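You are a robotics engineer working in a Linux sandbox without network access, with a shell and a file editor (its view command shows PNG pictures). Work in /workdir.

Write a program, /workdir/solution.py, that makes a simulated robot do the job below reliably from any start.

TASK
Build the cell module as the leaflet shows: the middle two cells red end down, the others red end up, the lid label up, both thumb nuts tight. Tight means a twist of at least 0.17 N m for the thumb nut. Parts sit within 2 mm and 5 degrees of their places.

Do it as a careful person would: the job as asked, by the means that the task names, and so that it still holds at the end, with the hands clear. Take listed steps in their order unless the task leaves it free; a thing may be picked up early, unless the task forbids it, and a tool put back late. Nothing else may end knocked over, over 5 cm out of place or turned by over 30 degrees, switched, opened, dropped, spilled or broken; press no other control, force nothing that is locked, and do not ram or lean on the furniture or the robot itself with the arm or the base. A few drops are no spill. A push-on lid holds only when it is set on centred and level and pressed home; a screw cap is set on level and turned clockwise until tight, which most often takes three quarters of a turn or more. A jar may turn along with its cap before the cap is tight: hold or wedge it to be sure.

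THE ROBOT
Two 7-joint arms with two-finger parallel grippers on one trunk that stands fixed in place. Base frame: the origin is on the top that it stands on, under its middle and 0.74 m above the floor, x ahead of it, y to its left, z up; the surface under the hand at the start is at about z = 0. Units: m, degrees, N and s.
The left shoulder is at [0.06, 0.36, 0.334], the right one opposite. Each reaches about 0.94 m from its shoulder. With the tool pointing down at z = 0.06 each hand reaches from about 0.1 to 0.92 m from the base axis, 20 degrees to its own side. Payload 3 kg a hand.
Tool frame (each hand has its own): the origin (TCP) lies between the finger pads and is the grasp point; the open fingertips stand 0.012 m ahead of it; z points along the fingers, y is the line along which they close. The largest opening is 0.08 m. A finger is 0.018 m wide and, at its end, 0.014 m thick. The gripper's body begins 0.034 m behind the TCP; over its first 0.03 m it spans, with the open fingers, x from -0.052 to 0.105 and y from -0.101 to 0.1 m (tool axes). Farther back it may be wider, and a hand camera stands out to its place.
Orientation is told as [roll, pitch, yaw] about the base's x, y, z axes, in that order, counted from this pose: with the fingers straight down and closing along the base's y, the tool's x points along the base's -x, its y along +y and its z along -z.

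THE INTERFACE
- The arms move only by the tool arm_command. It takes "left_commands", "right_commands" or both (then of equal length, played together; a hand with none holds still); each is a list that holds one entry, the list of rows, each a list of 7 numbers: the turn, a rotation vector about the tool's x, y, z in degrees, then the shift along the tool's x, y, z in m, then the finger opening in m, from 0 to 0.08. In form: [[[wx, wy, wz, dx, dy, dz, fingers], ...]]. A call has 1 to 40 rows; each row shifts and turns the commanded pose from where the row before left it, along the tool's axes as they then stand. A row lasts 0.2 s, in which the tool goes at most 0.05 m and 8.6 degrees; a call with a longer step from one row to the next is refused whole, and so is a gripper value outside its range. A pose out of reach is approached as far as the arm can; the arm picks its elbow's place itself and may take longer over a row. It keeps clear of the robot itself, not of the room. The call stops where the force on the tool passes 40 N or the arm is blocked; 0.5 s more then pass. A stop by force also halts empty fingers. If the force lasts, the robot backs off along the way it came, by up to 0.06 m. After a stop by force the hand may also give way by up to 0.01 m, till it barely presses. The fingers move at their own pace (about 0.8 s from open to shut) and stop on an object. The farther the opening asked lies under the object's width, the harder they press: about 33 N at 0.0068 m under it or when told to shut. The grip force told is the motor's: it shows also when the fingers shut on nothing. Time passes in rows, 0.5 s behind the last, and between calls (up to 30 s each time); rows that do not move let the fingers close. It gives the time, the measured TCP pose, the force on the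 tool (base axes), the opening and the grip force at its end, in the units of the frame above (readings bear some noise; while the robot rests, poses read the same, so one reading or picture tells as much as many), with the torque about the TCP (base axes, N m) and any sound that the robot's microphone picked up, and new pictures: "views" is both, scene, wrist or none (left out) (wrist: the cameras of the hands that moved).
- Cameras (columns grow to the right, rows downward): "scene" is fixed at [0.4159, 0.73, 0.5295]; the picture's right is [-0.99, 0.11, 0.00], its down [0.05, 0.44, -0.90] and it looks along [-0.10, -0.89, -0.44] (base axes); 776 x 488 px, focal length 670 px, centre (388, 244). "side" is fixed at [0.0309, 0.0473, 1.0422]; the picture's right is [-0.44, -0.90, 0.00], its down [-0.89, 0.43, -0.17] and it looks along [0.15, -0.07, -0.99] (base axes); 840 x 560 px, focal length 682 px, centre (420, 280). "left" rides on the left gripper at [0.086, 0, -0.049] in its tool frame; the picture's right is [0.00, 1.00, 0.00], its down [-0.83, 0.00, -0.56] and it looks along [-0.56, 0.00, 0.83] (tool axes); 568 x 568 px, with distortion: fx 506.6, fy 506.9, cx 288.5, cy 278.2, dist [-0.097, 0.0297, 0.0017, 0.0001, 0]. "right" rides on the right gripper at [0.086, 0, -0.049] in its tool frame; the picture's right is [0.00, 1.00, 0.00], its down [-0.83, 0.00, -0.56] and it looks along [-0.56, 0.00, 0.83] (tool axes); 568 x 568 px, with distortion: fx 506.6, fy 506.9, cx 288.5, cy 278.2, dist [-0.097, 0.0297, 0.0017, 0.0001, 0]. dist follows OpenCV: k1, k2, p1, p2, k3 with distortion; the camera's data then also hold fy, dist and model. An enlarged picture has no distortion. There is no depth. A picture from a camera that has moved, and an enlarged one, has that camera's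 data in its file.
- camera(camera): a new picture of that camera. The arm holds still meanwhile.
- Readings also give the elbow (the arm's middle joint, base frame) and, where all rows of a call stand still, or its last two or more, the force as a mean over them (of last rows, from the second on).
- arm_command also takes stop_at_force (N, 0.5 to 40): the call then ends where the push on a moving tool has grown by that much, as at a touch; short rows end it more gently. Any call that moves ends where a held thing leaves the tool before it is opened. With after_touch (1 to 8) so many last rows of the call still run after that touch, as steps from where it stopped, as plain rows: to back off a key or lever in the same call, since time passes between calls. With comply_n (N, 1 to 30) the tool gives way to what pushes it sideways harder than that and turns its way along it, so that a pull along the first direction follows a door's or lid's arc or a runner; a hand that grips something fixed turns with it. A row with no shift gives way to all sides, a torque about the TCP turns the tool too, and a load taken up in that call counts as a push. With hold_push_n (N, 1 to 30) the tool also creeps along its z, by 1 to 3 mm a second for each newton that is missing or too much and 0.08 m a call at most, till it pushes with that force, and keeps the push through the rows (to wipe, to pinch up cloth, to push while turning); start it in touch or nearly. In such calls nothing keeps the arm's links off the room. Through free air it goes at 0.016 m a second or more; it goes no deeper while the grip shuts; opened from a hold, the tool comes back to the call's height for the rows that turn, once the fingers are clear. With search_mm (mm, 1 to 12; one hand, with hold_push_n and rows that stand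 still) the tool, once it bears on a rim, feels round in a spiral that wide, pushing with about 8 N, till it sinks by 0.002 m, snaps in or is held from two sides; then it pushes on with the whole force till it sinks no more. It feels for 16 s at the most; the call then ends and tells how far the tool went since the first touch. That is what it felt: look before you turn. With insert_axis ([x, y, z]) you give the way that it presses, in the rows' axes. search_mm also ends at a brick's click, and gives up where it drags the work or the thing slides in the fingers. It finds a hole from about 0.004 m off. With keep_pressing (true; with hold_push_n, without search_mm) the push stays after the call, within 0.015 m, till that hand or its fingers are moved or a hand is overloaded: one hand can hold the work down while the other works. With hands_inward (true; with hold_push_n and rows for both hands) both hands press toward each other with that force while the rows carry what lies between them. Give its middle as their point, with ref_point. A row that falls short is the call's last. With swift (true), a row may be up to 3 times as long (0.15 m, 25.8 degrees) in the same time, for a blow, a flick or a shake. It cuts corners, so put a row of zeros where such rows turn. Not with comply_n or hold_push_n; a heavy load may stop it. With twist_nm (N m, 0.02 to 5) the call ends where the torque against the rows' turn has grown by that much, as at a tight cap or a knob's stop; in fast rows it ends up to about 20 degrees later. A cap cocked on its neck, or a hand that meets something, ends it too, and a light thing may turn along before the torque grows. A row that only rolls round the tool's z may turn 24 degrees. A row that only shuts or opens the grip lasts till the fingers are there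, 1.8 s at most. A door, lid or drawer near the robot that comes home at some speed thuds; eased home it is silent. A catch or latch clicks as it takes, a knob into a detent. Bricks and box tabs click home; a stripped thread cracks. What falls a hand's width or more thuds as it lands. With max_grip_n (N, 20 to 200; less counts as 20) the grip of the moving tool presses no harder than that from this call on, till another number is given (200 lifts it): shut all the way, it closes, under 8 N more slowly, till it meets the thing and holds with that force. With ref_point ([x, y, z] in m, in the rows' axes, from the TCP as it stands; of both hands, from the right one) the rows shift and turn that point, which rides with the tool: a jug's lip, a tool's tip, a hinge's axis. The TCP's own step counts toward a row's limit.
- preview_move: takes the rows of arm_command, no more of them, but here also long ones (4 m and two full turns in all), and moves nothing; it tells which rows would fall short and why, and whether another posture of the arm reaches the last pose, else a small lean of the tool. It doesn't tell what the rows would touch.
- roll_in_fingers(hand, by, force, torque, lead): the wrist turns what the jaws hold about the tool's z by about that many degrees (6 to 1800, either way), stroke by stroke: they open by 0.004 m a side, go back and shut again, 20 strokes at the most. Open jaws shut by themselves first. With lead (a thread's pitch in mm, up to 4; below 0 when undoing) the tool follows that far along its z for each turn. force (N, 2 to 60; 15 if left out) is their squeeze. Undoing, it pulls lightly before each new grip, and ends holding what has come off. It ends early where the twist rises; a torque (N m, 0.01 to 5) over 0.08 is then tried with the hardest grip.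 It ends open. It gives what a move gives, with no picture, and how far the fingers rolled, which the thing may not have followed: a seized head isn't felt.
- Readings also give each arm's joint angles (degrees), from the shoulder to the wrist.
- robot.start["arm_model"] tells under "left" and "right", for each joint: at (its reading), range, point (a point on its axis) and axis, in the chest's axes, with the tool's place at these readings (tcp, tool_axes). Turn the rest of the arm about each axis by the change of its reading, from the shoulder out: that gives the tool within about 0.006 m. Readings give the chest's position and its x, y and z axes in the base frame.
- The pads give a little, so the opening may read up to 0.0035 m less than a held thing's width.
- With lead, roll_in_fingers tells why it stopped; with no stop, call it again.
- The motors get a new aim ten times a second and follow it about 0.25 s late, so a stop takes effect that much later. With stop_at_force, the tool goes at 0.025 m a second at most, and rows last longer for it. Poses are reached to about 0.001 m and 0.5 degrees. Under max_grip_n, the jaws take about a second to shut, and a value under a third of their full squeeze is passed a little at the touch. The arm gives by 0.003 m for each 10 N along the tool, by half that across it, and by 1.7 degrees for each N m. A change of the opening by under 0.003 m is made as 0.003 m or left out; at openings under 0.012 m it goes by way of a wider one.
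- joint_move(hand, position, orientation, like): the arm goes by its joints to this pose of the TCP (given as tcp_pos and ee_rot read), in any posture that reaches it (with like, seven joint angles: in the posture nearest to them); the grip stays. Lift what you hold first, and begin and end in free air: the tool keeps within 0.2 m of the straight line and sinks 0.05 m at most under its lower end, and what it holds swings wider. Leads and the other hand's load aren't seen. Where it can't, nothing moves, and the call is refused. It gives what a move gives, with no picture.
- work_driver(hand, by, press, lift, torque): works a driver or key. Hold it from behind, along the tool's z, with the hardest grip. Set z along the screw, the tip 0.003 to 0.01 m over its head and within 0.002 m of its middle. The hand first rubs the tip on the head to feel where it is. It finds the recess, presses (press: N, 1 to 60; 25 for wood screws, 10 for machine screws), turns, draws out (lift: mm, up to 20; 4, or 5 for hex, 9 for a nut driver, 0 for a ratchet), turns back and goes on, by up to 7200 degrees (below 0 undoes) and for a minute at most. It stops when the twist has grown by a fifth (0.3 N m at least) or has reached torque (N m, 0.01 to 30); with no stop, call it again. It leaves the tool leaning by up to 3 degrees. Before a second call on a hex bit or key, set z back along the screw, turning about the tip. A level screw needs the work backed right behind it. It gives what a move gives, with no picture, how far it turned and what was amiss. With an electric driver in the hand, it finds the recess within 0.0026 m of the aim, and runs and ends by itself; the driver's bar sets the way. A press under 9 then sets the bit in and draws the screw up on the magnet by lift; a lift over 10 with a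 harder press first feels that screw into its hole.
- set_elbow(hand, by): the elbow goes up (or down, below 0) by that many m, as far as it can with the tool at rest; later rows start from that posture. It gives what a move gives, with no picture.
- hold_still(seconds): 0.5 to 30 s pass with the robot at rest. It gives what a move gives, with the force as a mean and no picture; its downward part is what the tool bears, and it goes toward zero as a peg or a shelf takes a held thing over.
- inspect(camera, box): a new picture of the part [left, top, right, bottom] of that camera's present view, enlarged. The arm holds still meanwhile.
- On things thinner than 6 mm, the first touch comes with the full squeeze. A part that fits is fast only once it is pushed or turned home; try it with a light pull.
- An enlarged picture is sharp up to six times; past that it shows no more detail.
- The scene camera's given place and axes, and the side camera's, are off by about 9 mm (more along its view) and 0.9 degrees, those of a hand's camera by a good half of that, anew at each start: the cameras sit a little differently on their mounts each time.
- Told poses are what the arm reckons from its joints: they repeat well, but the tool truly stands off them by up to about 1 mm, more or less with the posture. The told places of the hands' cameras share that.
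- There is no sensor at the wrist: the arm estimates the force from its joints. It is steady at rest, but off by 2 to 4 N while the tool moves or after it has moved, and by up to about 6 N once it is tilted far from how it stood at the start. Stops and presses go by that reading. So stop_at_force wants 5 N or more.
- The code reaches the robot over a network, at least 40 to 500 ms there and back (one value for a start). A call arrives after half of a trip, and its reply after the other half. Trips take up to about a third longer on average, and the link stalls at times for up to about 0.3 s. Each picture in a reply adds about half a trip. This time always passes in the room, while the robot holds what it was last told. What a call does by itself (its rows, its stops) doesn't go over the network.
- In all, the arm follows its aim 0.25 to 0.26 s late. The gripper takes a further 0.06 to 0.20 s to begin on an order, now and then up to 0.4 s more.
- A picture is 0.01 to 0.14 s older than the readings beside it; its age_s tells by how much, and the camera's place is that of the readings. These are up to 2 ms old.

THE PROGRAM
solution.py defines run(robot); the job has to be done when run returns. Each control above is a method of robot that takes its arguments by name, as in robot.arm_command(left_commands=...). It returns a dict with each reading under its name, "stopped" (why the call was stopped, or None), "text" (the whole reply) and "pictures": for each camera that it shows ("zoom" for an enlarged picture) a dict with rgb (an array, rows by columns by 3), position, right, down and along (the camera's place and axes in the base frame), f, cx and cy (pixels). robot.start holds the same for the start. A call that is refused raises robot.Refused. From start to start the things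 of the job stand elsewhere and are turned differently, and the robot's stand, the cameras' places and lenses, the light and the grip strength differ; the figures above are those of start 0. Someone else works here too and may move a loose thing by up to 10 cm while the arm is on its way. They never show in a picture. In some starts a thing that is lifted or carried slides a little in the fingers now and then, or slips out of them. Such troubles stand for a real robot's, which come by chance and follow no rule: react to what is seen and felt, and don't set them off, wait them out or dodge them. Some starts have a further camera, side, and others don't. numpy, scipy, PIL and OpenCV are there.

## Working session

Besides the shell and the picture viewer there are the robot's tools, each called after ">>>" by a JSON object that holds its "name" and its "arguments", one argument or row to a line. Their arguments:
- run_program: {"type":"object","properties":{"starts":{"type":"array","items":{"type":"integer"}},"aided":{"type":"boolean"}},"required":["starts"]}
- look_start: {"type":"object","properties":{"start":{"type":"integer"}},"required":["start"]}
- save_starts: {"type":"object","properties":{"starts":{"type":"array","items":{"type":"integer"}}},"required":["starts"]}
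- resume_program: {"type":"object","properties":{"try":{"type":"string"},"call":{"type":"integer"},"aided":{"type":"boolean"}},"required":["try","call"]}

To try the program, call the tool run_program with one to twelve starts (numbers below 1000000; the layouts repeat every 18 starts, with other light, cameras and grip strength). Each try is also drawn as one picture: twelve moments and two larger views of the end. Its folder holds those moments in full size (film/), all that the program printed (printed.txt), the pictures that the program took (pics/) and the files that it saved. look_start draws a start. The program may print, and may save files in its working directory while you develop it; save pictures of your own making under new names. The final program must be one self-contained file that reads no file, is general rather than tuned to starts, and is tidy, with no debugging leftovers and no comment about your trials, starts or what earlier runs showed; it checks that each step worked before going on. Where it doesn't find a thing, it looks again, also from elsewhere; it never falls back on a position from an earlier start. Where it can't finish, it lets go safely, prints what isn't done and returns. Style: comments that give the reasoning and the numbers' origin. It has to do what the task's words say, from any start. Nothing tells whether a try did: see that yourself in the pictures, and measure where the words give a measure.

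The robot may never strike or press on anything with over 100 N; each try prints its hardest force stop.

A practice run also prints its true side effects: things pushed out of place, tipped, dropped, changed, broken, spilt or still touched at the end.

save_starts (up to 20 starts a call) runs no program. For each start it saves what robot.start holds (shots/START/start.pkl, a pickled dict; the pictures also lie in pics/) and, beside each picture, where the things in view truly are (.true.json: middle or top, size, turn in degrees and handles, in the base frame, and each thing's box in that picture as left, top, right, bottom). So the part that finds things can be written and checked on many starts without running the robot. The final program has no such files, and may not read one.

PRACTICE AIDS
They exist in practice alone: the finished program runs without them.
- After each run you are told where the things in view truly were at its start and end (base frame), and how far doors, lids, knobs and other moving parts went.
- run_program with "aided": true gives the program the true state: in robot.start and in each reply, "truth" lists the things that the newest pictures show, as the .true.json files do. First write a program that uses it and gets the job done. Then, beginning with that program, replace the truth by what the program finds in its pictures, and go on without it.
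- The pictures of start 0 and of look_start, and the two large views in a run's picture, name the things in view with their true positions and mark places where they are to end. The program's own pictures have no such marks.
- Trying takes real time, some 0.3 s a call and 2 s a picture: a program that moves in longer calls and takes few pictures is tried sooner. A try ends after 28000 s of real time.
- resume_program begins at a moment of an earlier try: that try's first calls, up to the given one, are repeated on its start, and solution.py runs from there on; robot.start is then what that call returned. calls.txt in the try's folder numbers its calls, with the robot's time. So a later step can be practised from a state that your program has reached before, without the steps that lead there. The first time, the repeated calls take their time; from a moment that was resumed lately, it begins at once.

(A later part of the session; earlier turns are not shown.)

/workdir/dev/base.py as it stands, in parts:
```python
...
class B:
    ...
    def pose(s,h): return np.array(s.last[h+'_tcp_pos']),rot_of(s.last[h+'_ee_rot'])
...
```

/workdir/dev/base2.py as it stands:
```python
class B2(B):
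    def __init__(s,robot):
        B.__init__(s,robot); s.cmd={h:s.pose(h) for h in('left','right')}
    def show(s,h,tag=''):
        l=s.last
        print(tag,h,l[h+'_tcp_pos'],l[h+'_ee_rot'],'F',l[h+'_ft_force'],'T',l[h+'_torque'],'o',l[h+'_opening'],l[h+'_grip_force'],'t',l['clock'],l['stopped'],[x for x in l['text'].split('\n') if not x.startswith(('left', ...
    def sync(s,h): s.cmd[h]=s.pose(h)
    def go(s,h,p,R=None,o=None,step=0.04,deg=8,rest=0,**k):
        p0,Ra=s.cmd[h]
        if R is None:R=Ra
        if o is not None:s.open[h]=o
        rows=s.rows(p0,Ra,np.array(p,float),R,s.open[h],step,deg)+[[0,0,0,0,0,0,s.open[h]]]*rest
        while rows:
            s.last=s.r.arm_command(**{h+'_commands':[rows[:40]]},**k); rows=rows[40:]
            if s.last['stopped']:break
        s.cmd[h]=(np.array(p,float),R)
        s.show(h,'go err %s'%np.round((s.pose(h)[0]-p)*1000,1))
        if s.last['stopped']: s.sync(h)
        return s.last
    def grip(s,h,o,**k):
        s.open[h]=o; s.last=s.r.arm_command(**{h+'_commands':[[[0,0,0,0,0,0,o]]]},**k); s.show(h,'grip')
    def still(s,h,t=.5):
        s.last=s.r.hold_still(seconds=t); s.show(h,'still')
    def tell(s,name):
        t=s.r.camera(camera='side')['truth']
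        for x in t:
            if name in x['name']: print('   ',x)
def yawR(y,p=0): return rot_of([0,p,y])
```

View /workdir/v/a.jpg

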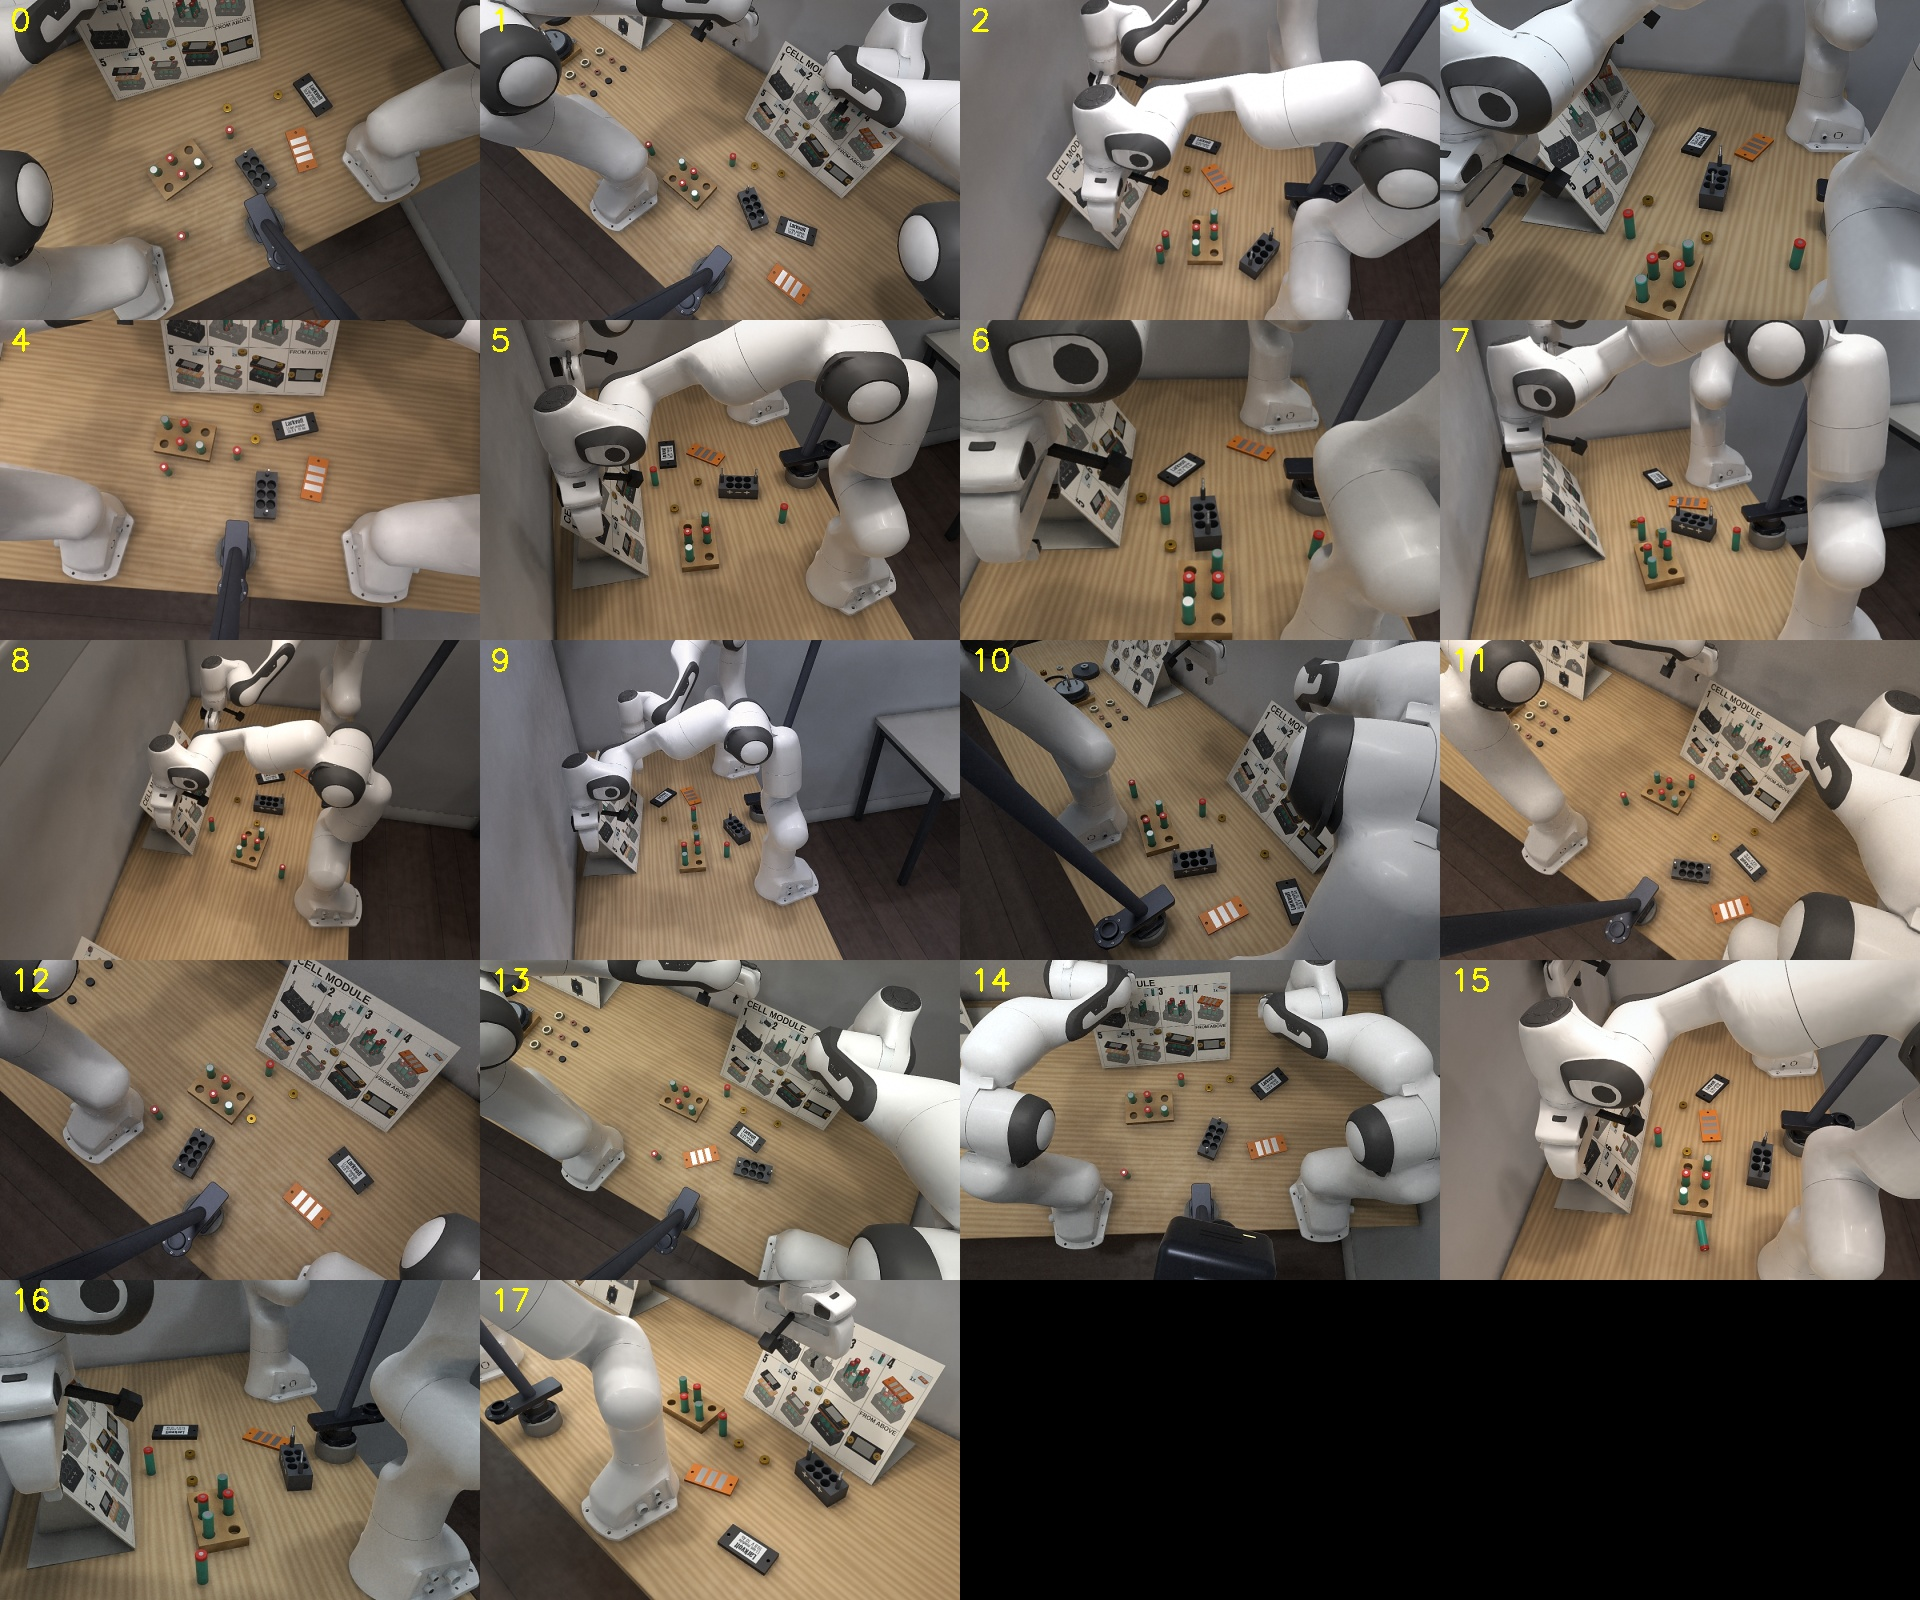

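```bash
cd /workdir; python3 - <<'E'
s=open('dev/base2.py').read()
s=s.replace("""        print(tag,h,l[h+'_tcp_pos'],l[h+'_ee_rot'],'F',l[h+'_ft_force'],'T',l[h+'_torque'],'o',l[h+'_opening'],l[h+'_grip_force'],'t',l['clock'],l['stopped'],[x for x in l['text'].split('\\n') if not x.startswith(('left','right','chest','clock','head'))])""",
"""        if s.quiet and not l['stopped']: return
        print(str((tag,l[h+'_tcp_pos'],l[h+'_ee_rot'],'F',l[h+'_ft_force'],'T',l[h+'_torque'],'o',l[h+'_opening'],l[h+'_grip_force'],'t',l['clock'],[x for x in l['text'].split('\\n') if not x.startswith(('left','right','chest','clock','head'))])).replace("'",'').replace(', ',','))
        if l['stopped'] and 'blocked' in l['stopped']: raise SystemError('blocked')""")
s=s.replace("class B2(B):","class B2(B):\n    quiet=False")
s=s.replace("    def grip(s","""    def fine(s,h,p,R,n=3,**k):
        s.go(h,p,R,rest=2)
        for i in range(n):
            s.sync(h)
            if np.linalg.norm(s.cmd[h][0]-p)<.0002: break
            s.go(h,p,R,rest=2)
        s.sync(h)
    def grip(s""")
open('dev/base2.py','w').write(s)
E
cat dev/base.py dev/base2.py > solution.py; cat >> solution.py <<'E'
def run(robot):
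    b=B2(robot); h='left'; b.quiet=True
    for a in('left','right'):
        p,R=b.pose(a); b.go(a,[p[0]-0.05,p[1],0.38],yawR(0))
    b.go('right',[.55,-.42,.45])
    C=np.array([.2850,-.0547,0]); cy=-91.25; Rc=Rot.from_euler('z',cy,degrees=True).as_matrix()
    cells=[((.3018,.1757,.076),(0,-.0125),0,-50),((.3636,.2686,.076),(0,.0125),0,-50),((.3079,.2252,.076),(-.025,-.0125),0,-50),((.3575,.2191,.076),(-.025,.0125),0,-50),((.437,.116,.07),(.025,-.0125),0,0)]
    for i,(c,pk,_,gy) in enumerate(cells):
        c=np.array(c)
        b.go(h,[c[0],c[1],.19],yawR(gy),o=.04,rest=2); b.sync(h)
        b.go(h,c+[0,0,-.007],rest=1)
        b.grip(h,0.0,max_grip_n=30)
        b.go(h,[c[0],c[1],.19])
        P=C+Rc@[*pk,0]
        b.go(h,P+[0,0,.19],yawR(cy+90))
        b.quiet=i>0
        b.fine(h,P+[0,0,.112],yawR(cy+90))
        b.quiet=True
        b.go(h,P+[0,0,.088],step=.005,stop_at_force=8)
        b.grip(h,.028)
        b.go(h,P+[0,0,.15])
    b.tell('case')
    for c,gy,th in(((.21016,-.2520),64.93-180,.008),((.35788,-.2428),76.34-180,.012)):
        b.go(h,[*c,.17],yawR(gy),o=.08,rest=2); b.sync(h)
        b.fine(h,np.array([*c,.03]),yawR(gy))
        b.quiet=False
        b.go(h,[*c,.0135],rest=1,views='wrist')
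        b.grip(h,0.0,max_grip_n=30)
        b.go(h,[*c,.15],views='wrist')
        b.go(h,C+[0,0,.15],yawR(cy))
        b.fine(h,C+[0,0,.119],yawR(cy)); robot.camera(camera=h)
        b.go(h,C+[0,0,.0735+.0135+(0.008 if th>.01 else 0)-.001],step=.003,stop_at_force=8,views='wrist')
        b.grip(h,.07)
        b.go(h,C+[0,0,.16],views='wrist')
        b.tell('case'); b.tell('plate'); b.tell('lid'); b.quiet=True
    for c,sx in(((.2794,.0928),1),((.4291,.0113),-1)):
        b.go(h,[*c,.17],yawR(-45),o=.05,rest=2); b.sync(h)
        b.fine(h,np.array([*c,.03]),yawR(-45))
        b.quiet=False
        b.go(h,[*c,.0135],rest=1,views='wrist')
        b.grip(h,0.0,max_grip_n=20)
        b.go(h,[*c,.15],views='wrist')
        P=C+Rc@[sx*.049,0,0]
        b.go(h,P+[0,0,.15],yawR(-45))
        b.fine(h,P+[0,0,.119],yawR(-45)); robot.camera(camera=h)
        b.go(h,P+[0,0,.112],step=.001,stop_at_force=5,views='wrist')
        for k in range(3):
            b.last=robot.roll_in_fingers(hand=h,by=1440,lead=1.0,torque=.25); b.show(h,'roll'); b.sync(h)
            b.tell('nut'); b.tell('case')
        b.open[h]=.04
        b.go(h,P+[0,0,.16],views='wrist'); b.quiet=True
E
```

```text
(no output)
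```

>>> {"name": "run_program", "arguments": {
  "starts": [3],
  "aided": true
}}

```text
start 3: the program ran to its end; ended at 452 s after 154 calls; force stops 0; side effects: none; picture: runs/005_start3/film.png
truly, at the start (base frame, m): cell case middle [0.285, -0.055, 0.051], turned -91.0 degrees; battery cell middle [0.101, 0.123, 0.035], turned 79.0 degrees; battery cell middle [0.308, 0.225, 0.041], turned -97.0 degrees; battery cell middle [0.364, 0.269, 0.041], turned -97.0 degrees; battery cell middle [0.302, 0.176, 0.041], turned -97.0 degrees; battery cell middle [0.358, 0.219, 0.041], turned -97.0 degrees; battery cell middle [0.437, 0.116, 0.035], turned 167.0 degrees; contact plate middle [0.21, -0.252, 0.004], turned 65.0 degrees; module lid middle [0.358, -0.243, 0.006], turned 76.0 degrees; thumb nut middle [0.279, 0.093, 0.007], turned -135.0 degrees; thumb nut middle [0.429, 0.012, 0.007], turned 61.0 degrees; leaflet middle [0.59, -0.085, 0.133], turned -89.0 degrees; cell block middle [0.333, 0.222, 0.012], turned -97.0 degrees
truly, at the end (base frame, m): cell case middle [0.289, 0.044, 0.051], turned 82.0 degrees; battery cell middle [0.101, 0.123, 0.035], turned 79.0 degrees; battery cell middle [0.298, 0.018, 0.039], turned 125.0 degrees; battery cell middle [0.276, 0.046, 0.039], turned 118.0 degrees; battery cell middle [0.301, 0.043, 0.039], turned 125.0 degrees; battery cell middle [0.305, 0.067, 0.039], turned -21.0 degrees; contact plate middle [0.21, -0.252, 0.004], turned 65.0 degrees; module lid middle [0.288, 0.045, 0.08], turned -98.0 degrees; thumb nut middle [0.336, 0.1, 0.007], turned -89.0 degrees; thumb nut middle [0.282, -0.004, 0.1], turned -133.0 degrees; cell block middle [0.332, 0.224, 0.012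], turned -97.0 degrees; leaflet middle [0.59, -0.085, 0.133], turned -89.0 degrees
 -0.5],[0.2864,-0.0057,0.1185],[0.0,0.0,-45.2],F,[-0.6,0.4,-1.0],T,[0.12,-0.15,-0.19],o,0.0242,16.3,t,246.0,[])
(go err [0.3 0.  0.3],[0.2864,-0.0057,0.1193],[0.0,0.0,-45.2],F,[-0.7,0.4,-0.5],T,[0.13,-0.19,-0.2],o,0.0242,16.8,t,247.5,[])
(go err [-0.8  0.3  0.2],[0.2853,-0.0054,0.1192],[0.0,0.0,-44.7],F,[-0.7,0.8,-0.3],T,[0.1,-0.27,-0.15],o,0.0242,17.1,t,249.2,[])
(go err [-0.4 -0.4  0.8],[0.2857,-0.0061,0.1128],[0.0,0.0,-44.7],F,[0.6,0.6,0.3],T,[0.03,0.06,-0.18],o,0.0239,20.7,t,252.4,["stopped in row 8 (left hand): the force on the tool changed by as much as was asked; the commanded pose now lies on the rows line,as far along as the tool got"])
(roll,[0.2861,-0.0043,0.1109],[-0.4,0.3,115.1],F,[1.3,0.6,-0.9],T,[0.02,-0.06,-0.31],o,0.0381,0.0,t,318.1,[fingers rolled: 1100.0,strokes: 7])
    {'name': 'thumb nut', 'centre': [0.282, 0.093, 0.007], 'size': [0.025, 0.025, 0.013], 'yaw': -130.0, 'tilt': 0, 'foot_top_z': [0.0, 0.013]}
    {'name': 'thumb nut', 'centre': [0.286, -0.004, 0.103], 'size': [0.025, 0.025, 0.013], 'yaw': 35.0, 'tilt': 0, 'foot_top_z': [0.097, 0.11]}
    {'name': 'cell case', 'centre': [0.285, -0.053, 0.051], 'size': [0.116, 0.054, 0.103], 'yaw': -91.0, 'tilt': 0, 'foot_top_z': [0.0, 0.103]}
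(roll,[0.285,-0.0037,0.1074],[0.0,0.2,124.8],F,[0.3,-0.1,1.3],T,[0.01,-0.09,-0.15],o,0.0381,0.0,t,382.8,[fingers rolled: 890.0,strokes: 6])
    {'name': 'thumb nut', 'centre': [0.282, 0.093, 0.007], 'size': [0.025, 0.025, 0.013], 'yaw': -130.0, 'tilt': 0, 'foot_top_z': [0.0, 0.013]}
    {'name': 'thumb nut', 'centre': [0.285, -0.004, 0.101], 'size': [0.025, 0.025, 0.013], 'yaw': -136.0, 'tilt': 0, 'foot_top_z': [0.094, 0.107]}
    {'name': 'cell case', 'centre': [0.284, -0.053, 0.051], 'size': [0.116, 0.054, 0.103], 'yaw': -91.0, 'tilt': 0, 'foot_top_z': [0.0, 0.103]}
(roll,[0.285,-0.005,0.1073],[0.1,0.5,124.6],F,[-1.5,1.4,-0.3],T,[-0.25,-0.32,-0.11],o,0.0381,0.1,t,449.4,[fingers rolled: 720.0,strokes: 7])
    {'name': 'thumb nut', 'centre': [0.336, 0.1, 0.007], 'size': [0.025, 0.025, 0.013], 'yaw': -89.0, 'tilt': 0, 'foot_top_z': [0.0, 0.013]}
    {'name': 'thumb nut', 'centre': [0.282, -0.004, 0.1], 'size': [0.025, 0.025, 0.013], 'yaw': -133.0, 'tilt': 0, 'foot_top_z': [0.094, 0.107]}
    {'name': 'cell case', 'centre': [0.289, 0.044, 0.051], 'size': [0.116, 0.054, 0.103], 'yaw': 82.0, 'tilt': 0, 'foot_top_z': [0.0, 0.103]}
(go err [ 0.   0.1 -0.7],[0.2861,-0.0056,0.1593],[0.1,0.5,124.6],F,[1.3,0.4,-0.8],T,[0.06,0.01,-0.21],o,0.0381,0.0,t,451.9,[])
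```

```bash
cd /workdir; d=$(ls -d runs/* | tail -1); cut -c1-420 $d/printed.txt | sed "s/'//g;s/, /,/g;s/size:[^]]*],//" | head -110
```

```text
(go err [0.1 0.6 0.6],[0.2726,-0.0538,0.1126],[-0.1,-0.2,-1.3],F,[-1.1,1.4,-1.5],T,[-0.15,-0.27,-0.1],o,0.0205,28.4,t,18.4,[])
(go err [-0.4 -0.2  0.3],[0.2721,-0.0546,0.1123],[0.0,0.3,-1.3],F,[-0.5,1.5,-1.0],T,[-0.14,-0.15,-0.01],o,0.0205,28.7,t,19.8,[])
(go err [ 0.7 -0.5  0.1],[0.2732,-0.0549,0.1121],[-0.1,-0.2,-1.3],F,[-0.9,1.6,-1.0],T,[-0.18,-0.17,-0.11],o,0.0205,28.5,t,21.4,[])
(go err [-0.1  0.8 -0.3],[0.2724,-0.0536,0.1117],[0.3,0.1,-1.3],F,[-0.9,0.9,-2.1],T,[0.0,-0.25,-0.19],o,0.0205,28.2,t,23.0,[])
    {name: cell case,centre: [0.284,-0.054,0.051],yaw: -90.0,tilt: 0,foot_top_z: [0.0,0.103]}
(go err [ 10.1  27.9 151.3],[0.2203,-0.2241,0.1648],[-0.1,-0.1,-96.4],F,[-1.3,0.1,0.2],T,[0.24,-0.26,-0.25],o,0.08,0.1,t,131.7,[])
(grip,[0.2203,-0.2241,0.1648],[-0.1,-0.1,-96.4],F,[-1.3,0.2,0.1],T,[0.21,-0.26,-0.25],o,0.0,24.5,t,135.3,[])
(go err [  9.6  27.1 151.7],[0.2198,-0.2249,0.3017],[-0.1,-0.2,-96.4],F,[-0.8,0.6,-0.2],T,[0.15,-0.19,-0.34],o,0.0,25.2,t,137.1,[])
(go err [  9.6  27.7 151.2],[0.2946,-0.027,0.3012],[0.1,-0.2,-91.5],F,[-1.5,0.8,-0.7],T,[-0.05,-0.32,-0.22],o,0.0,25.2,t,139.4,[])
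(go err [ 10.2  27.1 151.6],[0.2952,-0.0276,0.2706],[0.0,0.0,-91.5],F,[-0.1,1.1,-0.1],T,[0.03,-0.07,0.12],o,0.0,25.2,t,140.9,[])
(go err [-0.1  0.4  0.4],[0.2849,-0.0543,0.1194],[0.1,0.3,-91.1],F,[-1.6,0.5,0.1],T,[0.12,-0.15,-0.01],o,0.0,24.5,t,143.0,[])
(go err [-0.1  0.6  0.3],[0.2849,-0.0541,0.1193],[0.1,-0.2,-91.1],F,[-1.5,0.8,-0.1],T,[0.07,-0.16,0.05],o,0.0,25.4,t,144.5,[])
(go err [ 0.7 -0.4 -1. ],[0.2857,-0.0551,0.118],[0.1,-0.2,-91.6],F,[-0.6,0.7,0.1],T,[0.01,-0.11,0.07],o,0.0,24.9,t,146.0,[])
(go err [-0.2 -0.4  0.5],[0.2848,-0.0551,0.0865],[0.1,-0.2,-91.6],F,[-0.3,-0.8,0.9],T,[0.24,0.0,0.01],o,0.0,24.9,t,149.8,[])
(grip,[0.2847,-0.0551,0.0865],[0.1,-0.2,-91.6],F,[-0.2,-0.7,0.9],T,[0.22,-0.01,0.01],o,0.0704,0.0,t,151.7,[])
(go err [-0.6 -0.4  0.5],[0.2844,-0.0551,0.1605],[0.1,-0.3,-91.6],F,[-0.1,0.7,0.9],T,[0.11,-0.23,-0.17],o,0.0704,0.1,t,153.0,[])
    {name: cell case,centre: [0.284,-0.054,0.051],yaw: -90.0,tilt: 0,foot_top_z: [0.0,0.103]}
    {name: contact plate,centre: [0.21,-0.252,0.004],yaw: 65.0,tilt: 0,foot_top_z: [0.0,0.008]}
    {name: module lid,centre: [0.358,-0.243,0.006],yaw: 76.0,tilt: 0,foot_top_z: [0.0,0.012]}
(go err [ 0.4  0.2 -0.3],[0.3583,-0.2426,0.0132],[0.0,0.0,-103.7],F,[-0.6,0.1,0.1],T,[0.17,-0.09,-0.2],o,0.08,0.1,t,165.6,[])
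(grip,[0.3583,-0.2427,0.0133],[0.0,0.0,-103.7],F,[-0.5,0.0,0.1],T,[0.13,-0.07,-0.19],o,0.0533,28.5,t,167.9,[])
(go err [0.2 0.5 0. ],[0.3581,-0.2423,0.15],[0.0,0.0,-103.7],F,[-0.6,0.9,-1.2],T,[-0.01,-0.09,-0.11],o,0.0533,28.1,t,169.6,[])
(go err [-0.1  0.  -0.7],[0.2849,-0.0547,0.1493],[0.2,0.1,-91.3],F,[-1.1,0.8,-0.6],T,[0.11,-0.26,-0.11],o,0.0533,29.1,t,172.0,[])
(go err [ 0.5 -0.3 -0.5],[0.2855,-0.055,0.1185],[0.0,-0.1,-91.4],F,[-0.4,1.7,0.3],T,[-0.25,-0.15,-0.26],o,0.0533,29.1,t,173.6,[])
(go err [-0.4  0.9  0.1],[0.2846,-0.0538,0.1191],[0.0,0.0,-91.4],F,[0.0,0.6,-0.3],T,[-0.13,-0.09,-0.32],o,0.0533,28.9,t,175.1,[])
(go err [ 0.5 -0.2  0. ],[0.2855,-0.0549,0.119],[0.0,-0.1,-90.9],F,[-0.2,0.7,-0.9],T,[-0.11,-0.06,-0.26],o,0.0533,28.9,t,176.7,[])
(go err [-0.4  0.  -0.1],[0.2846,-0.0547,0.1189],[0.0,0.0,-91.4],F,[-0.3,1.1,-0.8],T,[-0.15,-0.08,-0.28],o,0.0533,28.3,t,178.2,[])
(go err [-0.6 -0.3 -0.4],[0.2844,-0.055,0.0936],[0.0,0.0,-91.3],F,[1.4,0.7,-0.9],T,[-0.15,-0.06,0.01],o,0.0533,29.0,t,181.5,[])
(grip,[0.2844,-0.0551,0.0938],[0.0,0.0,-91.4],F,[1.0,0.7,-0.2],T,[-0.16,-0.08,0.01],o,0.0704,0.1,t,183.1,[])
(go err [-0.3 -0.3 -0.7],[0.2847,-0.055,0.1593],[0.0,-0.1,-91.4],F,[0.4,1.0,-1.4],T,[0.06,-0.11,-0.17],o,0.0704,0.0,t,184.4,[])
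    {name: cell case,centre: [0.284,-0.054,0.051],yaw: -90.0,tilt: 0,foot_top_z: [0.0,0.103]}
    {name: contact plate,centre: [0.21,-0.252,0.004],yaw: 65.0,tilt: 0,foot_top_z: [0.0,0.008]}
    {name: module lid,centre: [0.284,-0.055,0.08],yaw: 89.0,tilt: 0,foot_top_z: [0.074,0.086]}
(go err [-0.5 -0.5 -0.4],[0.2789,0.0923,0.0131],[0.0,0.0,-45.4],F,[0.1,1.1,0.0],T,[0.21,-0.07,-0.07],o,0.0508,0.0,t,197.7,[])
(grip,[0.2789,0.0924,0.0131],[0.0,0.0,-45.4],F,[-0.1,1.3,0.0],T,[0.17,-0.09,-0.1],o,0.0242,16.9,t,200.7,[])
(go err [ -0.1   0.6 -54.5],[0.2793,0.0934,0.0955],[-0.1,-0.1,-45.3],F,[-0.5,1.3,-0.8],T,[0.01,-0.28,-0.19],o,0.0124,0.1,t,202.4,[stopped in row 3 (left hand): the held thing left the tool; the commanded pose is now the measured one])
(go err [-0.1 -0.4  0.5],[0.2838,-0.1041,0.1505],[0.0,0.1,-45.3],F,[0.3,0.3,0.6],T,[0.11,0.14,-0.13],o,0.0,33.2,t,204.7,[])
(go err [-0.  -0.  -0.4],[0.2839,-0.1037,0.1186],[0.0,0.0,-44.8],F,[-1.1,-0.1,0.0],T,[0.23,-0.29,-0.18],o,0.0,33.7,t,206.2,[])
(go err [-0.3  0.2  0.5],[0.2836,-0.1035,0.1195],[-0.1,0.0,-45.3],F,[-1.8,0.1,-0.7],T,[0.26,-0.38,-0.19],o,0.0,32.4,t,207.7,[])
(go err [ 1.  -0.1  0.4],[0.2849,-0.1038,0.1194],[0.0,0.0,-44.8],F,[-1.8,0.3,0.4],T,[0.24,-0.39,-0.18],o,0.0,32.9,t,209.2,[])
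(go err [ 0.1  0.3 -0.8],[0.284,-0.1034,0.1182],[0.0,0.0,-44.8],F,[-1.4,0.1,-0.5],T,[0.27,-0.33,-0.22],o,0.0,33.3,t,210.6,[])
(go err [-0.5  0.1  3. ],[0.2834,-0.1036,0.115],[0.0,0.0,-44.8],F,[-1.3,0.5,-0.6],T,[0.16,-0.23,-0.14],o,0.0,33.0,t,213.7,["stopped in row 7 (left hand): the force on the tool changed by as much as was asked; the commanded pose now lies on the rows line,as far along as the tool got"])
(roll,[0.2834,-0.1036,0.115],[0.0,0.0,-44.8],F,[-1.3,0.6,-0.5],T,[0.16,-0.22,-0.14],o,0.0,33.1,t,216.3,[fingers rolled: 0.0,strokes: 0,stopped: the jaws are shut,and hold nothing])
    {name: thumb nut,centre: [0.282,0.093,0.007],yaw: -130.0,tilt: 0,foot_top_z: [0.0,0.013]}
    {name: thumb nut,centre: [0.429,0.012,0.007],yaw: 61.0,tilt: 0,foot_top_z: [0.0,0.013]}
    {name: cell case,centre: [0.284,-0.054,0.051],yaw: -90.0,tilt: 0,foot_top_z: [0.0,0.103]}
(roll,[0.2834,-0.1036,0.115],[0.0,0.0,-44.8],F,[-1.2,0.6,-0.4],T,[0.15,-0.2,-0.14],o,0.0,33.1,t,219.8,[fingers rolled: 0.0,strokes: 0,stopped: the jaws are shut,and hold nothing])
    {name: thumb nut,centre: [0.282,0.093,0.007],yaw: -130.0,tilt: 0,foot_top_z: [0.0,0.013]}
    {name: thumb nut,centre: [0.429,0.012,0.007],yaw: 61.0,tilt: 0,foot_top_z: [0.0,0.013]}
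    {name: cell case,centre: [0.284,-0.054,0.051],yaw: -90.0,tilt: 0,foot_top_z: [0.0,0.103]}
(roll,[0.2834,-0.1036,0.115],[0.0,0.0,-44.8],F,[-1.3,0.5,-0.6],T,[0.14,-0.22,-0.15],o,0.0,32.8,t,223.4,[fingers rolled: 0.0,strokes: 0,stopped: the jaws are shut,and hold nothing])
    {name: thumb nut,centre: [0.282,0.093,0.007],yaw: -130.0,tilt: 0,foot_top_z: [0.0,0.013]}
    {name: thumb nut,centre: [0.429,0.012,0.007],yaw: 61.0,tilt: 0,foot_top_z: [0.0,0.013]}
    {name: cell case,centre: [0.284,-0.054,0.051],yaw: -90.0,tilt: 0,foot_top_z: [0.0,0.103]}
(go err [-0.  -0.  -0.2],[0.2839,-0.1037,0.1598],[0.0,0.0,-45.2],F,[0.0,1.3,-0.5],T,[-0.12,-0.16,-0.4],o,0.04,0.1,t,225.9,[])
(go err [-0.1  0.4 -0.5],[0.429,0.0117,0.013],[0.0,0.0,-44.7],F,[-0.2,1.0,-0.3],T,[0.14,-0.27,-0.29],o,0.0499,0.2,t,236.5,[])
(grip,[0.4288,0.0117,0.0129],[0.0,0.0,-45.2],F,[-0.1,1.1,-0.3],T,[0.11,-0.22,-0.23],o,0.0242,17.1,t,239.3,[])
(go err [-0.9  0.5 -0.7],[0.4282,0.0118,0.1493],[-0.1,0.1,-45.2],F,[-0.4,1.4,-0.4],T,[0.01,-0.15,-0.23],o,0.0242,17.0,t,241.1,[])
(go err [-1.1  1.7 -0.7],[0.285,-0.004,0.1493],[0.0,0.0,-45.2],F,[0.4,0.3,-0.6],T,[0.1,0.01,-0.23],o,0.0242,16.9,t,242.9,[])
(go err [-0.5  1.  -0.4],[0.2856,-0.0047,0.1186],[-0.1,0.0,-45.2],F,[-0.9,0.5,-0.8],T,[0.14,-0.17,-0.17],o,0.0242,16.8,t,244.5,[])
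(go err [ 0.3  0.  -0.5],[0.2864,-0.0057,0.1185],[0.0,0.0,-45.2],F,[-0.6,0.4,-1.0],T,[0.12,-0.15,-0.19],o,0.0242,16.3,t,246.0,[])
(go err [0.3 0.  0.3],[0.2864,-0.0057,0.1193],[0.0,0.0,-45.2],F,[-0.7,0.4,-0.5],T,[0.13,-0.19,-0.2],o,0.0242,16.8,t,247.5,[])
(go err [-0.8  0.3  0.2],[0.2853,-0.0054,0.1192],[0.0,0.0,-44.7],F,[-0.7,0.8,-0.3],T,[0.1,-0.27,-0.15],o,0.0242,17.1,t,249.2,[])
(go err [-0.4 -0.4  0.8],[0.2857,-0.0061,0.1128],[0.0,0.0,-44.7],F,[0.6,0.6,0.3],T,[0.03,0.06,-0.18],o,0.0239,20.7,t,252.4,["stopped in row 8 (left hand): the force on the tool changed by as much as was asked; the commanded pose now lies on the rows line,as far along as the tool got"])
(roll,[0.2861,-0.0043,0.1109],[-0.4,0.3,115.1],F,[1.3,0.6,-0.9],T,[0.02,-0.06,-0.31],o,0.0381,0.0,t,318.1,[fingers rolled: 1100.0,strokes: 7])
    {name: thumb nut,centre: [0.282,0.093,0.007],yaw: -130.0,tilt: 0,foot_top_z: [0.0,0.013]}
    {name: thumb nut,centre: [0.286,-0.004,0.103],yaw: 35.0,tilt: 0,foot_top_z: [0.097,0.11]}
    {name: cell case,centre: [0.285,-0.053,0.051],yaw: -91.0,tilt: 0,foot_top_z: [0.0,0.103]}
(roll,[0.285,-0.0037,0.1074],[0.0,0.2,124.8],F,[0.3,-0.1,1.3],T,[0.01,-0.09,-0.15],o,0.0381,0.0,t,382.8,[fingers rolled: 890.0,strokes: 6])
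    {name: thumb nut,centre: [0.282,0.093,0.007],yaw: -130.0,tilt: 0,foot_top_z: [0.0,0.013]}
    {name: thumb nut,centre: [0.285,-0.004,0.101],yaw: -136.0,tilt: 0,foot_top_z: [0.094,0.107]}
    {name: cell case,centre: [0.284,-0.053,0.051],yaw: -91.0,tilt: 0,foot_top_z: [0.0,0.103]}
(roll,[0.285,-0.005,0.1073],[0.1,0.5,124.6],F,[-1.5,1.4,-0.3],T,[-0.25,-0.32,-0.11],o,0.0381,0.1,t,449.4,[fingers rolled: 720.0,strokes: 7])
    {name: thumb nut,centre: [0.336,0.1,0.007],yaw: -89.0,tilt: 0,foot_top_z: [0.0,0.013]}
    {name: thumb nut,centre: [0.282,-0.004,0.1],yaw: -133.0,tilt: 0,foot_top_z: [0.094,0.107]}
    {name: cell case,centre: [0.289,0.044,0.051],yaw: 82.0,tilt: 0,foot_top_z: [0.0,0.103]}
(go err [ 0.   0.1 -0.7],[0.2861,-0.0056,0.1593],[0.1,0.5,124.6],F,[1.3,0.4,-0.8],T,[0.06,0.01,-0.21],o,0.0381,0.0,t,451.9,[])
```

```bash
cd /workdir; grep -n "roll" runs/005_start3/calls.txt; sed -n '138,143p' runs/005_start3/calls.txt
cat dev/base.py dev/base2.py > solution.py; cat >> solution.py <<'E'
def run(robot):
    b=B2(robot); h='left'
    def rel(r):
        t=r.get('truth') or []
        n=[x for x in t if x['name']=='thumb nut' and x['centre'][2]>.05]; c=[x for x in t if x['name']=='cell case']
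        if n and c: print('     nut',n[0]['centre'],n[0]['yaw'],n[0]['tilt'],'case',c[0]['centre'],c[0]['yaw'],'rel',(n[0]['yaw']-c[0]['yaw'])%360)
    def cmd(rows,tag,**k):
        b.last=robot.arm_command(left_commands=[rows],**k); b.show(h,tag)
        if 'views' in k: rel(b.last)
    Z=lambda o:[0,0,0,0,0,0,o]
    print(b.last['left_joint angles'])
    rel(robot.camera(camera='side'))
    cmd([[0,0,22.5,0,0,0,0.0]]*6,'turn',views='wrist')
    for k in range(9):
        cmd([Z(.032)]+[[0,0,-22.5,0,0,0,.032]]*12,'back')
        z=b.last['left_tcp_pos'][2]
        cmd([Z(0)],'shut',max_grip_n=20)
        cmd([[0,0,22.5,0,0,0.001/16,0.0]]*12,'turn',twist_nm=.1,views='wrist')
        if b.last['stopped']: break
    for k in range(3): b.still(h)
    cmd([Z(.032)]+[[0,0,-22.5,0,0,0,.032]]*2,'back')
    b.still(h)
    cmd([Z(0)],'shut',max_grip_n=200)
    cmd([Z(0)]*8,'press',hold_push_n=25,views='wrist')
    for k in range(10):
        cmd([[0,0,2.5,0,0,0,0]]*2+[Z(0)]*2,'twist',hold_push_n=25,keep_pressing=True,views='wrist')
    cmd([Z(.032)]*3,'open',views='wrist')
E
```

```text
120:120 216.3 s roll_in_fingers
123:123 219.8 s roll_in_fingers
126:126 223.4 s roll_in_fingers
145:145 318.1 s roll_in_fingers
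148:148 382.8 s roll_in_fingers
151:151 449.4 s roll_in_fingers
138 242.9 s arm_command
139 244.5 s arm_command
140 246.0 s arm_command
141 247.5 s arm_command
142 249.2 s arm_command
143 249.5 s camera
```

>>> {"name": "resume_program", "arguments": {
  "try": "runs/005_start3",
  "call": 144,
  "aided": true
}}

```text
start 3: the program ran to its end; ended at 295 s after 23 calls; force stops 0; side effects: none; picture: runs/006_start3/film.png
truly, at the start (base frame, m): cell case middle [0.285, -0.055, 0.051], turned -91.0 degrees; battery cell middle [0.101, 0.123, 0.035], turned 79.0 degrees; battery cell middle [0.308, 0.225, 0.041], turned -97.0 degrees; battery cell middle [0.364, 0.269, 0.041], turned -97.0 degrees; battery cell middle [0.302, 0.176, 0.041], turned -97.0 degrees; battery cell middle [0.358, 0.219, 0.041], turned -97.0 degrees; battery cell middle [0.437, 0.116, 0.035], turned 167.0 degrees; contact plate middle [0.21, -0.252, 0.004], turned 65.0 degrees; module lid middle [0.358, -0.243, 0.006], turned 76.0 degrees; thumb nut middle [0.279, 0.093, 0.007], turned -135.0 degrees; thumb nut middle [0.429, 0.012, 0.007], turned 61.0 degrees; leaflet middle [0.59, -0.085, 0.133], turned -89.0 degrees; cell block middle [0.333, 0.222, 0.012], turned -97.0 degrees
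truly, at the end (base frame, m): cell case middle [0.287, -0.055, 0.051], turned -92.0 degrees; battery cell middle [0.101, 0.123, 0.035], turned 79.0 degrees; battery cell middle [0.275, -0.029, 0.039], turned -49.0 degrees; battery cell middle [0.274, -0.055, 0.039], turned -49.0 degrees; battery cell middle [0.3, -0.03, 0.039], turned -50.0 degrees; battery cell middle [0.274, -0.079, 0.039], turned 164.0 degrees; contact plate middle [0.21, -0.252, 0.004], turned 65.0 degrees; module lid middle [0.287, -0.056, 0.08], turned 88.0 degrees; thumb nut middle [0.282, 0.093, 0.007], turned -130.0 degrees; thumb nut middle [0.288, -0.006, 0.106], turned 176.0 degrees; cell block middle [0.332, 0.224, 0.012], turned -97.0 degrees; leaflet middle [0.59, -0.085, 0.133], turned -89.0 degrees
0.04,-0.15],o,0.0319,0.0,t,270.1,[])
(shut,[0.2864,-0.0065,0.1119],[0.0,0.1,81.0],F,[1.5,0.8,-0.3],T,[-0.04,0.03,-0.12],o,0.0239,42.7,t,271.8,[])
(press,[0.2869,-0.0069,0.1067],[-0.2,0.2,80.9],F,[-2.8,1.4,20.5],T,[0.07,-0.11,-0.12],o,0.0236,42.2,t,274.2,[])
     nut [0.287, -0.005, 0.106] -135.0 0 case [0.286, -0.054, 0.051] -91.0 rel 316.0
(twist,[0.2869,-0.0069,0.1067],[-0.3,0.0,76.2],F,[-2.8,1.7,23.7],T,[0.11,0.03,-0.13],o,0.0236,43.0,t,276.1,[])
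     nut [0.287, -0.005, 0.106] -139.0 0 case [0.286, -0.054, 0.051] -91.0 rel 312.0
(twist,[0.2869,-0.0069,0.1067],[-0.3,0.0,70.8],F,[-3.0,1.0,24.1],T,[0.15,0.02,-0.09],o,0.0236,42.8,t,278.0,[])
     nut [0.287, -0.005, 0.106] -145.0 0 case [0.286, -0.054, 0.051] -91.0 rel 306.0
(twist,[0.2869,-0.0068,0.1067],[-0.3,0.0,66.1],F,[-2.2,0.3,24.6],T,[0.1,0.16,-0.11],o,0.0236,42.8,t,279.8,[])
     nut [0.287, -0.005, 0.106] -149.0 0 case [0.286, -0.055, 0.051] -92.0 rel 303.0
(twist,[0.2869,-0.0068,0.1066],[-0.3,-0.2,61.1],F,[-2.6,3.0,25.7],T,[0.03,0.16,-0.12],o,0.0236,43.3,t,281.8,[])
     nut [0.288, -0.006, 0.106] -154.0 0 case [0.286, -0.055, 0.051] -92.0 rel 298.0
(twist,[0.2869,-0.0068,0.1066],[-0.3,-0.2,56.1],F,[-2.6,1.5,25.3],T,[-0.05,0.22,-0.1],o,0.0236,42.9,t,283.7,[])
     nut [0.288, -0.006, 0.106] -159.0 0 case [0.286, -0.055, 0.051] -92.0 rel 293.0
(twist,[0.287,-0.0068,0.1066],[-0.3,-0.2,51.0],F,[-3.7,3.7,25.1],T,[0.07,-0.09,-0.13],o,0.0236,42.3,t,285.6,[])
     nut [0.288, -0.006, 0.106] -164.0 0 case [0.286, -0.055, 0.051] -92.0 rel 288.0
(twist,[0.287,-0.0068,0.1066],[-0.3,-0.2,46.3],F,[-3.5,0.5,24.6],T,[0.21,0.04,-0.25],o,0.0236,43.0,t,287.4,[])
     nut [0.288, -0.006, 0.106] -169.0 0 case [0.286, -0.055, 0.051] -92.0 rel 283.0
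(twist,[0.287,-0.0068,0.1066],[-0.3,-0.2,41.1],F,[-3.1,4.1,25.3],T,[0.28,0.0,-0.28],o,0.0236,43.1,t,289.3,[])
     nut [0.288, -0.006, 0.105] -174.0 0 case [0.286, -0.055, 0.051] -92.0 rel 278.0
(twist,[0.2871,-0.0068,0.1066],[-0.3,-0.2,36.1],F,[-3.2,1.6,25.2],T,[0.29,0.0,-0.18],o,0.0236,42.8,t,291.1,[])
     nut [0.288, -0.006, 0.105] -179.0 0 case [0.287, -0.055, 0.051] -92.0 rel 273.0
(twist,[0.2871,-0.0067,0.1065],[-0.3,-0.2,31.1],F,[-2.6,3.2,25.1],T,[0.19,-0.02,-0.14],o,0.0236,43.1,t,293.0,[])
     nut [0.288, -0.006, 0.105] 176.0 0 case [0.287, -0.055, 0.051] -92.0 rel 268.0
(open,[0.2857,-0.0055,0.0988],[-0.1,-0.2,31.0],F,[-0.3,0.2,-0.4],T,[0.12,-0.17,-0.11],o,0.0316,0.0,t,294.8,[])
     nut [0.288, -0.006, 0.106] 176.0 0 case [0.287, -0.055, 0.051] -92.0 rel 268.0
```

```bash
cd /workdir; d=$(ls -d runs/* | tail -1); echo $d; cut -c1-300 $d/printed.txt | sed "s/'//g;s/, /,/g;s/size:[^]]*],//" | head -110
```

```text
runs/006_start3
[-48.0,-18.9,112.3,148.7,37.7,29.3,-13.3]
     nut [0.285,-0.005,0.106] 55.0 0 case [0.285,-0.054,0.051] -90.0 rel 145.0
(turn,[0.2861,-0.0056,0.113],[-0.3,0.2,-179.4],F,[-0.5,2.6,-1.2],T,[0.14,-0.14,-0.06],o,0.0239,20.5,t,255.4,[])
     nut [0.287,-0.006,0.106] -80.0 0 case [0.286,-0.054,0.051] -92.0 rel 12.0
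(back,[0.2855,-0.0067,0.1126],[-0.3,-0.2,90.9],F,[0.6,2.0,-0.6],T,[-0.22,-0.14,-0.16],o,0.0319,0.0,t,259.3,[])
(shut,[0.2861,-0.0065,0.1127],[-0.2,-0.2,90.4],F,[1.4,2.0,-0.9],T,[-0.25,-0.1,-0.16],o,0.0242,21.3,t,261.0,[])
(turn,[0.2861,-0.006,0.1123],[0.0,-0.2,36.2],F,[0.0,2.6,0.1],T,[0.07,-0.12,-0.05],o,0.0239,20.9,t,262.7,[stopped in row 4 (left hand): the torque grew by the amount asked; the commanded pose is now the measured one])
     nut [0.287,-0.005,0.106] -134.0 0 case [0.286,-0.054,0.051] -91.0 rel 317.0
(still,[0.2861,-0.006,0.1123],[0.0,-0.2,36.2],F,[-0.4,1.9,0.0],T,[0.06,-0.13,-0.06],o,0.0239,21.2,t,264.2,[])
(still,[0.2861,-0.006,0.1123],[0.0,-0.2,36.2],F,[-0.2,1.8,0.1],T,[0.05,-0.11,-0.07],o,0.0239,21.3,t,265.6,[])
(still,[0.2861,-0.0061,0.1123],[0.0,-0.2,36.2],F,[-0.3,1.9,0.1],T,[0.07,-0.12,-0.06],o,0.0239,21.8,t,267.0,[])
(back,[0.2862,-0.0065,0.112],[-0.1,0.0,81.5],F,[0.7,1.0,0.0],T,[-0.07,0.02,-0.18],o,0.0319,0.0,t,268.7,[])
(still,[0.2861,-0.0065,0.1119],[0.0,0.1,81.0],F,[0.8,1.0,0.0],T,[-0.05,0.04,-0.15],o,0.0319,0.0,t,270.1,[])
(shut,[0.2864,-0.0065,0.1119],[0.0,0.1,81.0],F,[1.5,0.8,-0.3],T,[-0.04,0.03,-0.12],o,0.0239,42.7,t,271.8,[])
(press,[0.2869,-0.0069,0.1067],[-0.2,0.2,80.9],F,[-2.8,1.4,20.5],T,[0.07,-0.11,-0.12],o,0.0236,42.2,t,274.2,[])
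     nut [0.287,-0.005,0.106] -135.0 0 case [0.286,-0.054,0.051] -91.0 rel 316.0
(twist,[0.2869,-0.0069,0.1067],[-0.3,0.0,76.2],F,[-2.8,1.7,23.7],T,[0.11,0.03,-0.13],o,0.0236,43.0,t,276.1,[])
     nut [0.287,-0.005,0.106] -139.0 0 case [0.286,-0.054,0.051] -91.0 rel 312.0
(twist,[0.2869,-0.0069,0.1067],[-0.3,0.0,70.8],F,[-3.0,1.0,24.1],T,[0.15,0.02,-0.09],o,0.0236,42.8,t,278.0,[])
     nut [0.287,-0.005,0.106] -145.0 0 case [0.286,-0.054,0.051] -91.0 rel 306.0
(twist,[0.2869,-0.0068,0.1067],[-0.3,0.0,66.1],F,[-2.2,0.3,24.6],T,[0.1,0.16,-0.11],o,0.0236,42.8,t,279.8,[])
     nut [0.287,-0.005,0.106] -149.0 0 case [0.286,-0.055,0.051] -92.0 rel 303.0
(twist,[0.2869,-0.0068,0.1066],[-0.3,-0.2,61.1],F,[-2.6,3.0,25.7],T,[0.03,0.16,-0.12],o,0.0236,43.3,t,281.8,[])
     nut [0.288,-0.006,0.106] -154.0 0 case [0.286,-0.055,0.051] -92.0 rel 298.0
(twist,[0.2869,-0.0068,0.1066],[-0.3,-0.2,56.1],F,[-2.6,1.5,25.3],T,[-0.05,0.22,-0.1],o,0.0236,42.9,t,283.7,[])
     nut [0.288,-0.006,0.106] -159.0 0 case [0.286,-0.055,0.051] -92.0 rel 293.0
(twist,[0.287,-0.0068,0.1066],[-0.3,-0.2,51.0],F,[-3.7,3.7,25.1],T,[0.07,-0.09,-0.13],o,0.0236,42.3,t,285.6,[])
     nut [0.288,-0.006,0.106] -164.0 0 case [0.286,-0.055,0.051] -92.0 rel 288.0
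(twist,[0.287,-0.0068,0.1066],[-0.3,-0.2,46.3],F,[-3.5,0.5,24.6],T,[0.21,0.04,-0.25],o,0.0236,43.0,t,287.4,[])
     nut [0.288,-0.006,0.106] -169.0 0 case [0.286,-0.055,0.051] -92.0 rel 283.0
(twist,[0.287,-0.0068,0.1066],[-0.3,-0.2,41.1],F,[-3.1,4.1,25.3],T,[0.28,0.0,-0.28],o,0.0236,43.1,t,289.3,[])
     nut [0.288,-0.006,0.105] -174.0 0 case [0.286,-0.055,0.051] -92.0 rel 278.0
(twist,[0.2871,-0.0068,0.1066],[-0.3,-0.2,36.1],F,[-3.2,1.6,25.2],T,[0.29,0.0,-0.18],o,0.0236,42.8,t,291.1,[])
     nut [0.288,-0.006,0.105] -179.0 0 case [0.287,-0.055,0.051] -92.0 rel 273.0
(twist,[0.2871,-0.0067,0.1065],[-0.3,-0.2,31.1],F,[-2.6,3.2,25.1],T,[0.19,-0.02,-0.14],o,0.0236,43.1,t,293.0,[])
     nut [0.288,-0.006,0.105] 176.0 0 case [0.287,-0.055,0.051] -92.0 rel 268.0
(open,[0.2857,-0.0055,0.0988],[-0.1,-0.2,31.0],F,[-0.3,0.2,-0.4],T,[0.12,-0.17,-0.11],o,0.0316,0.0,t,294.8,[])
     nut [0.288,-0.006,0.106] 176.0 0 case [0.287,-0.055,0.051] -92.0 rel 268.0
```

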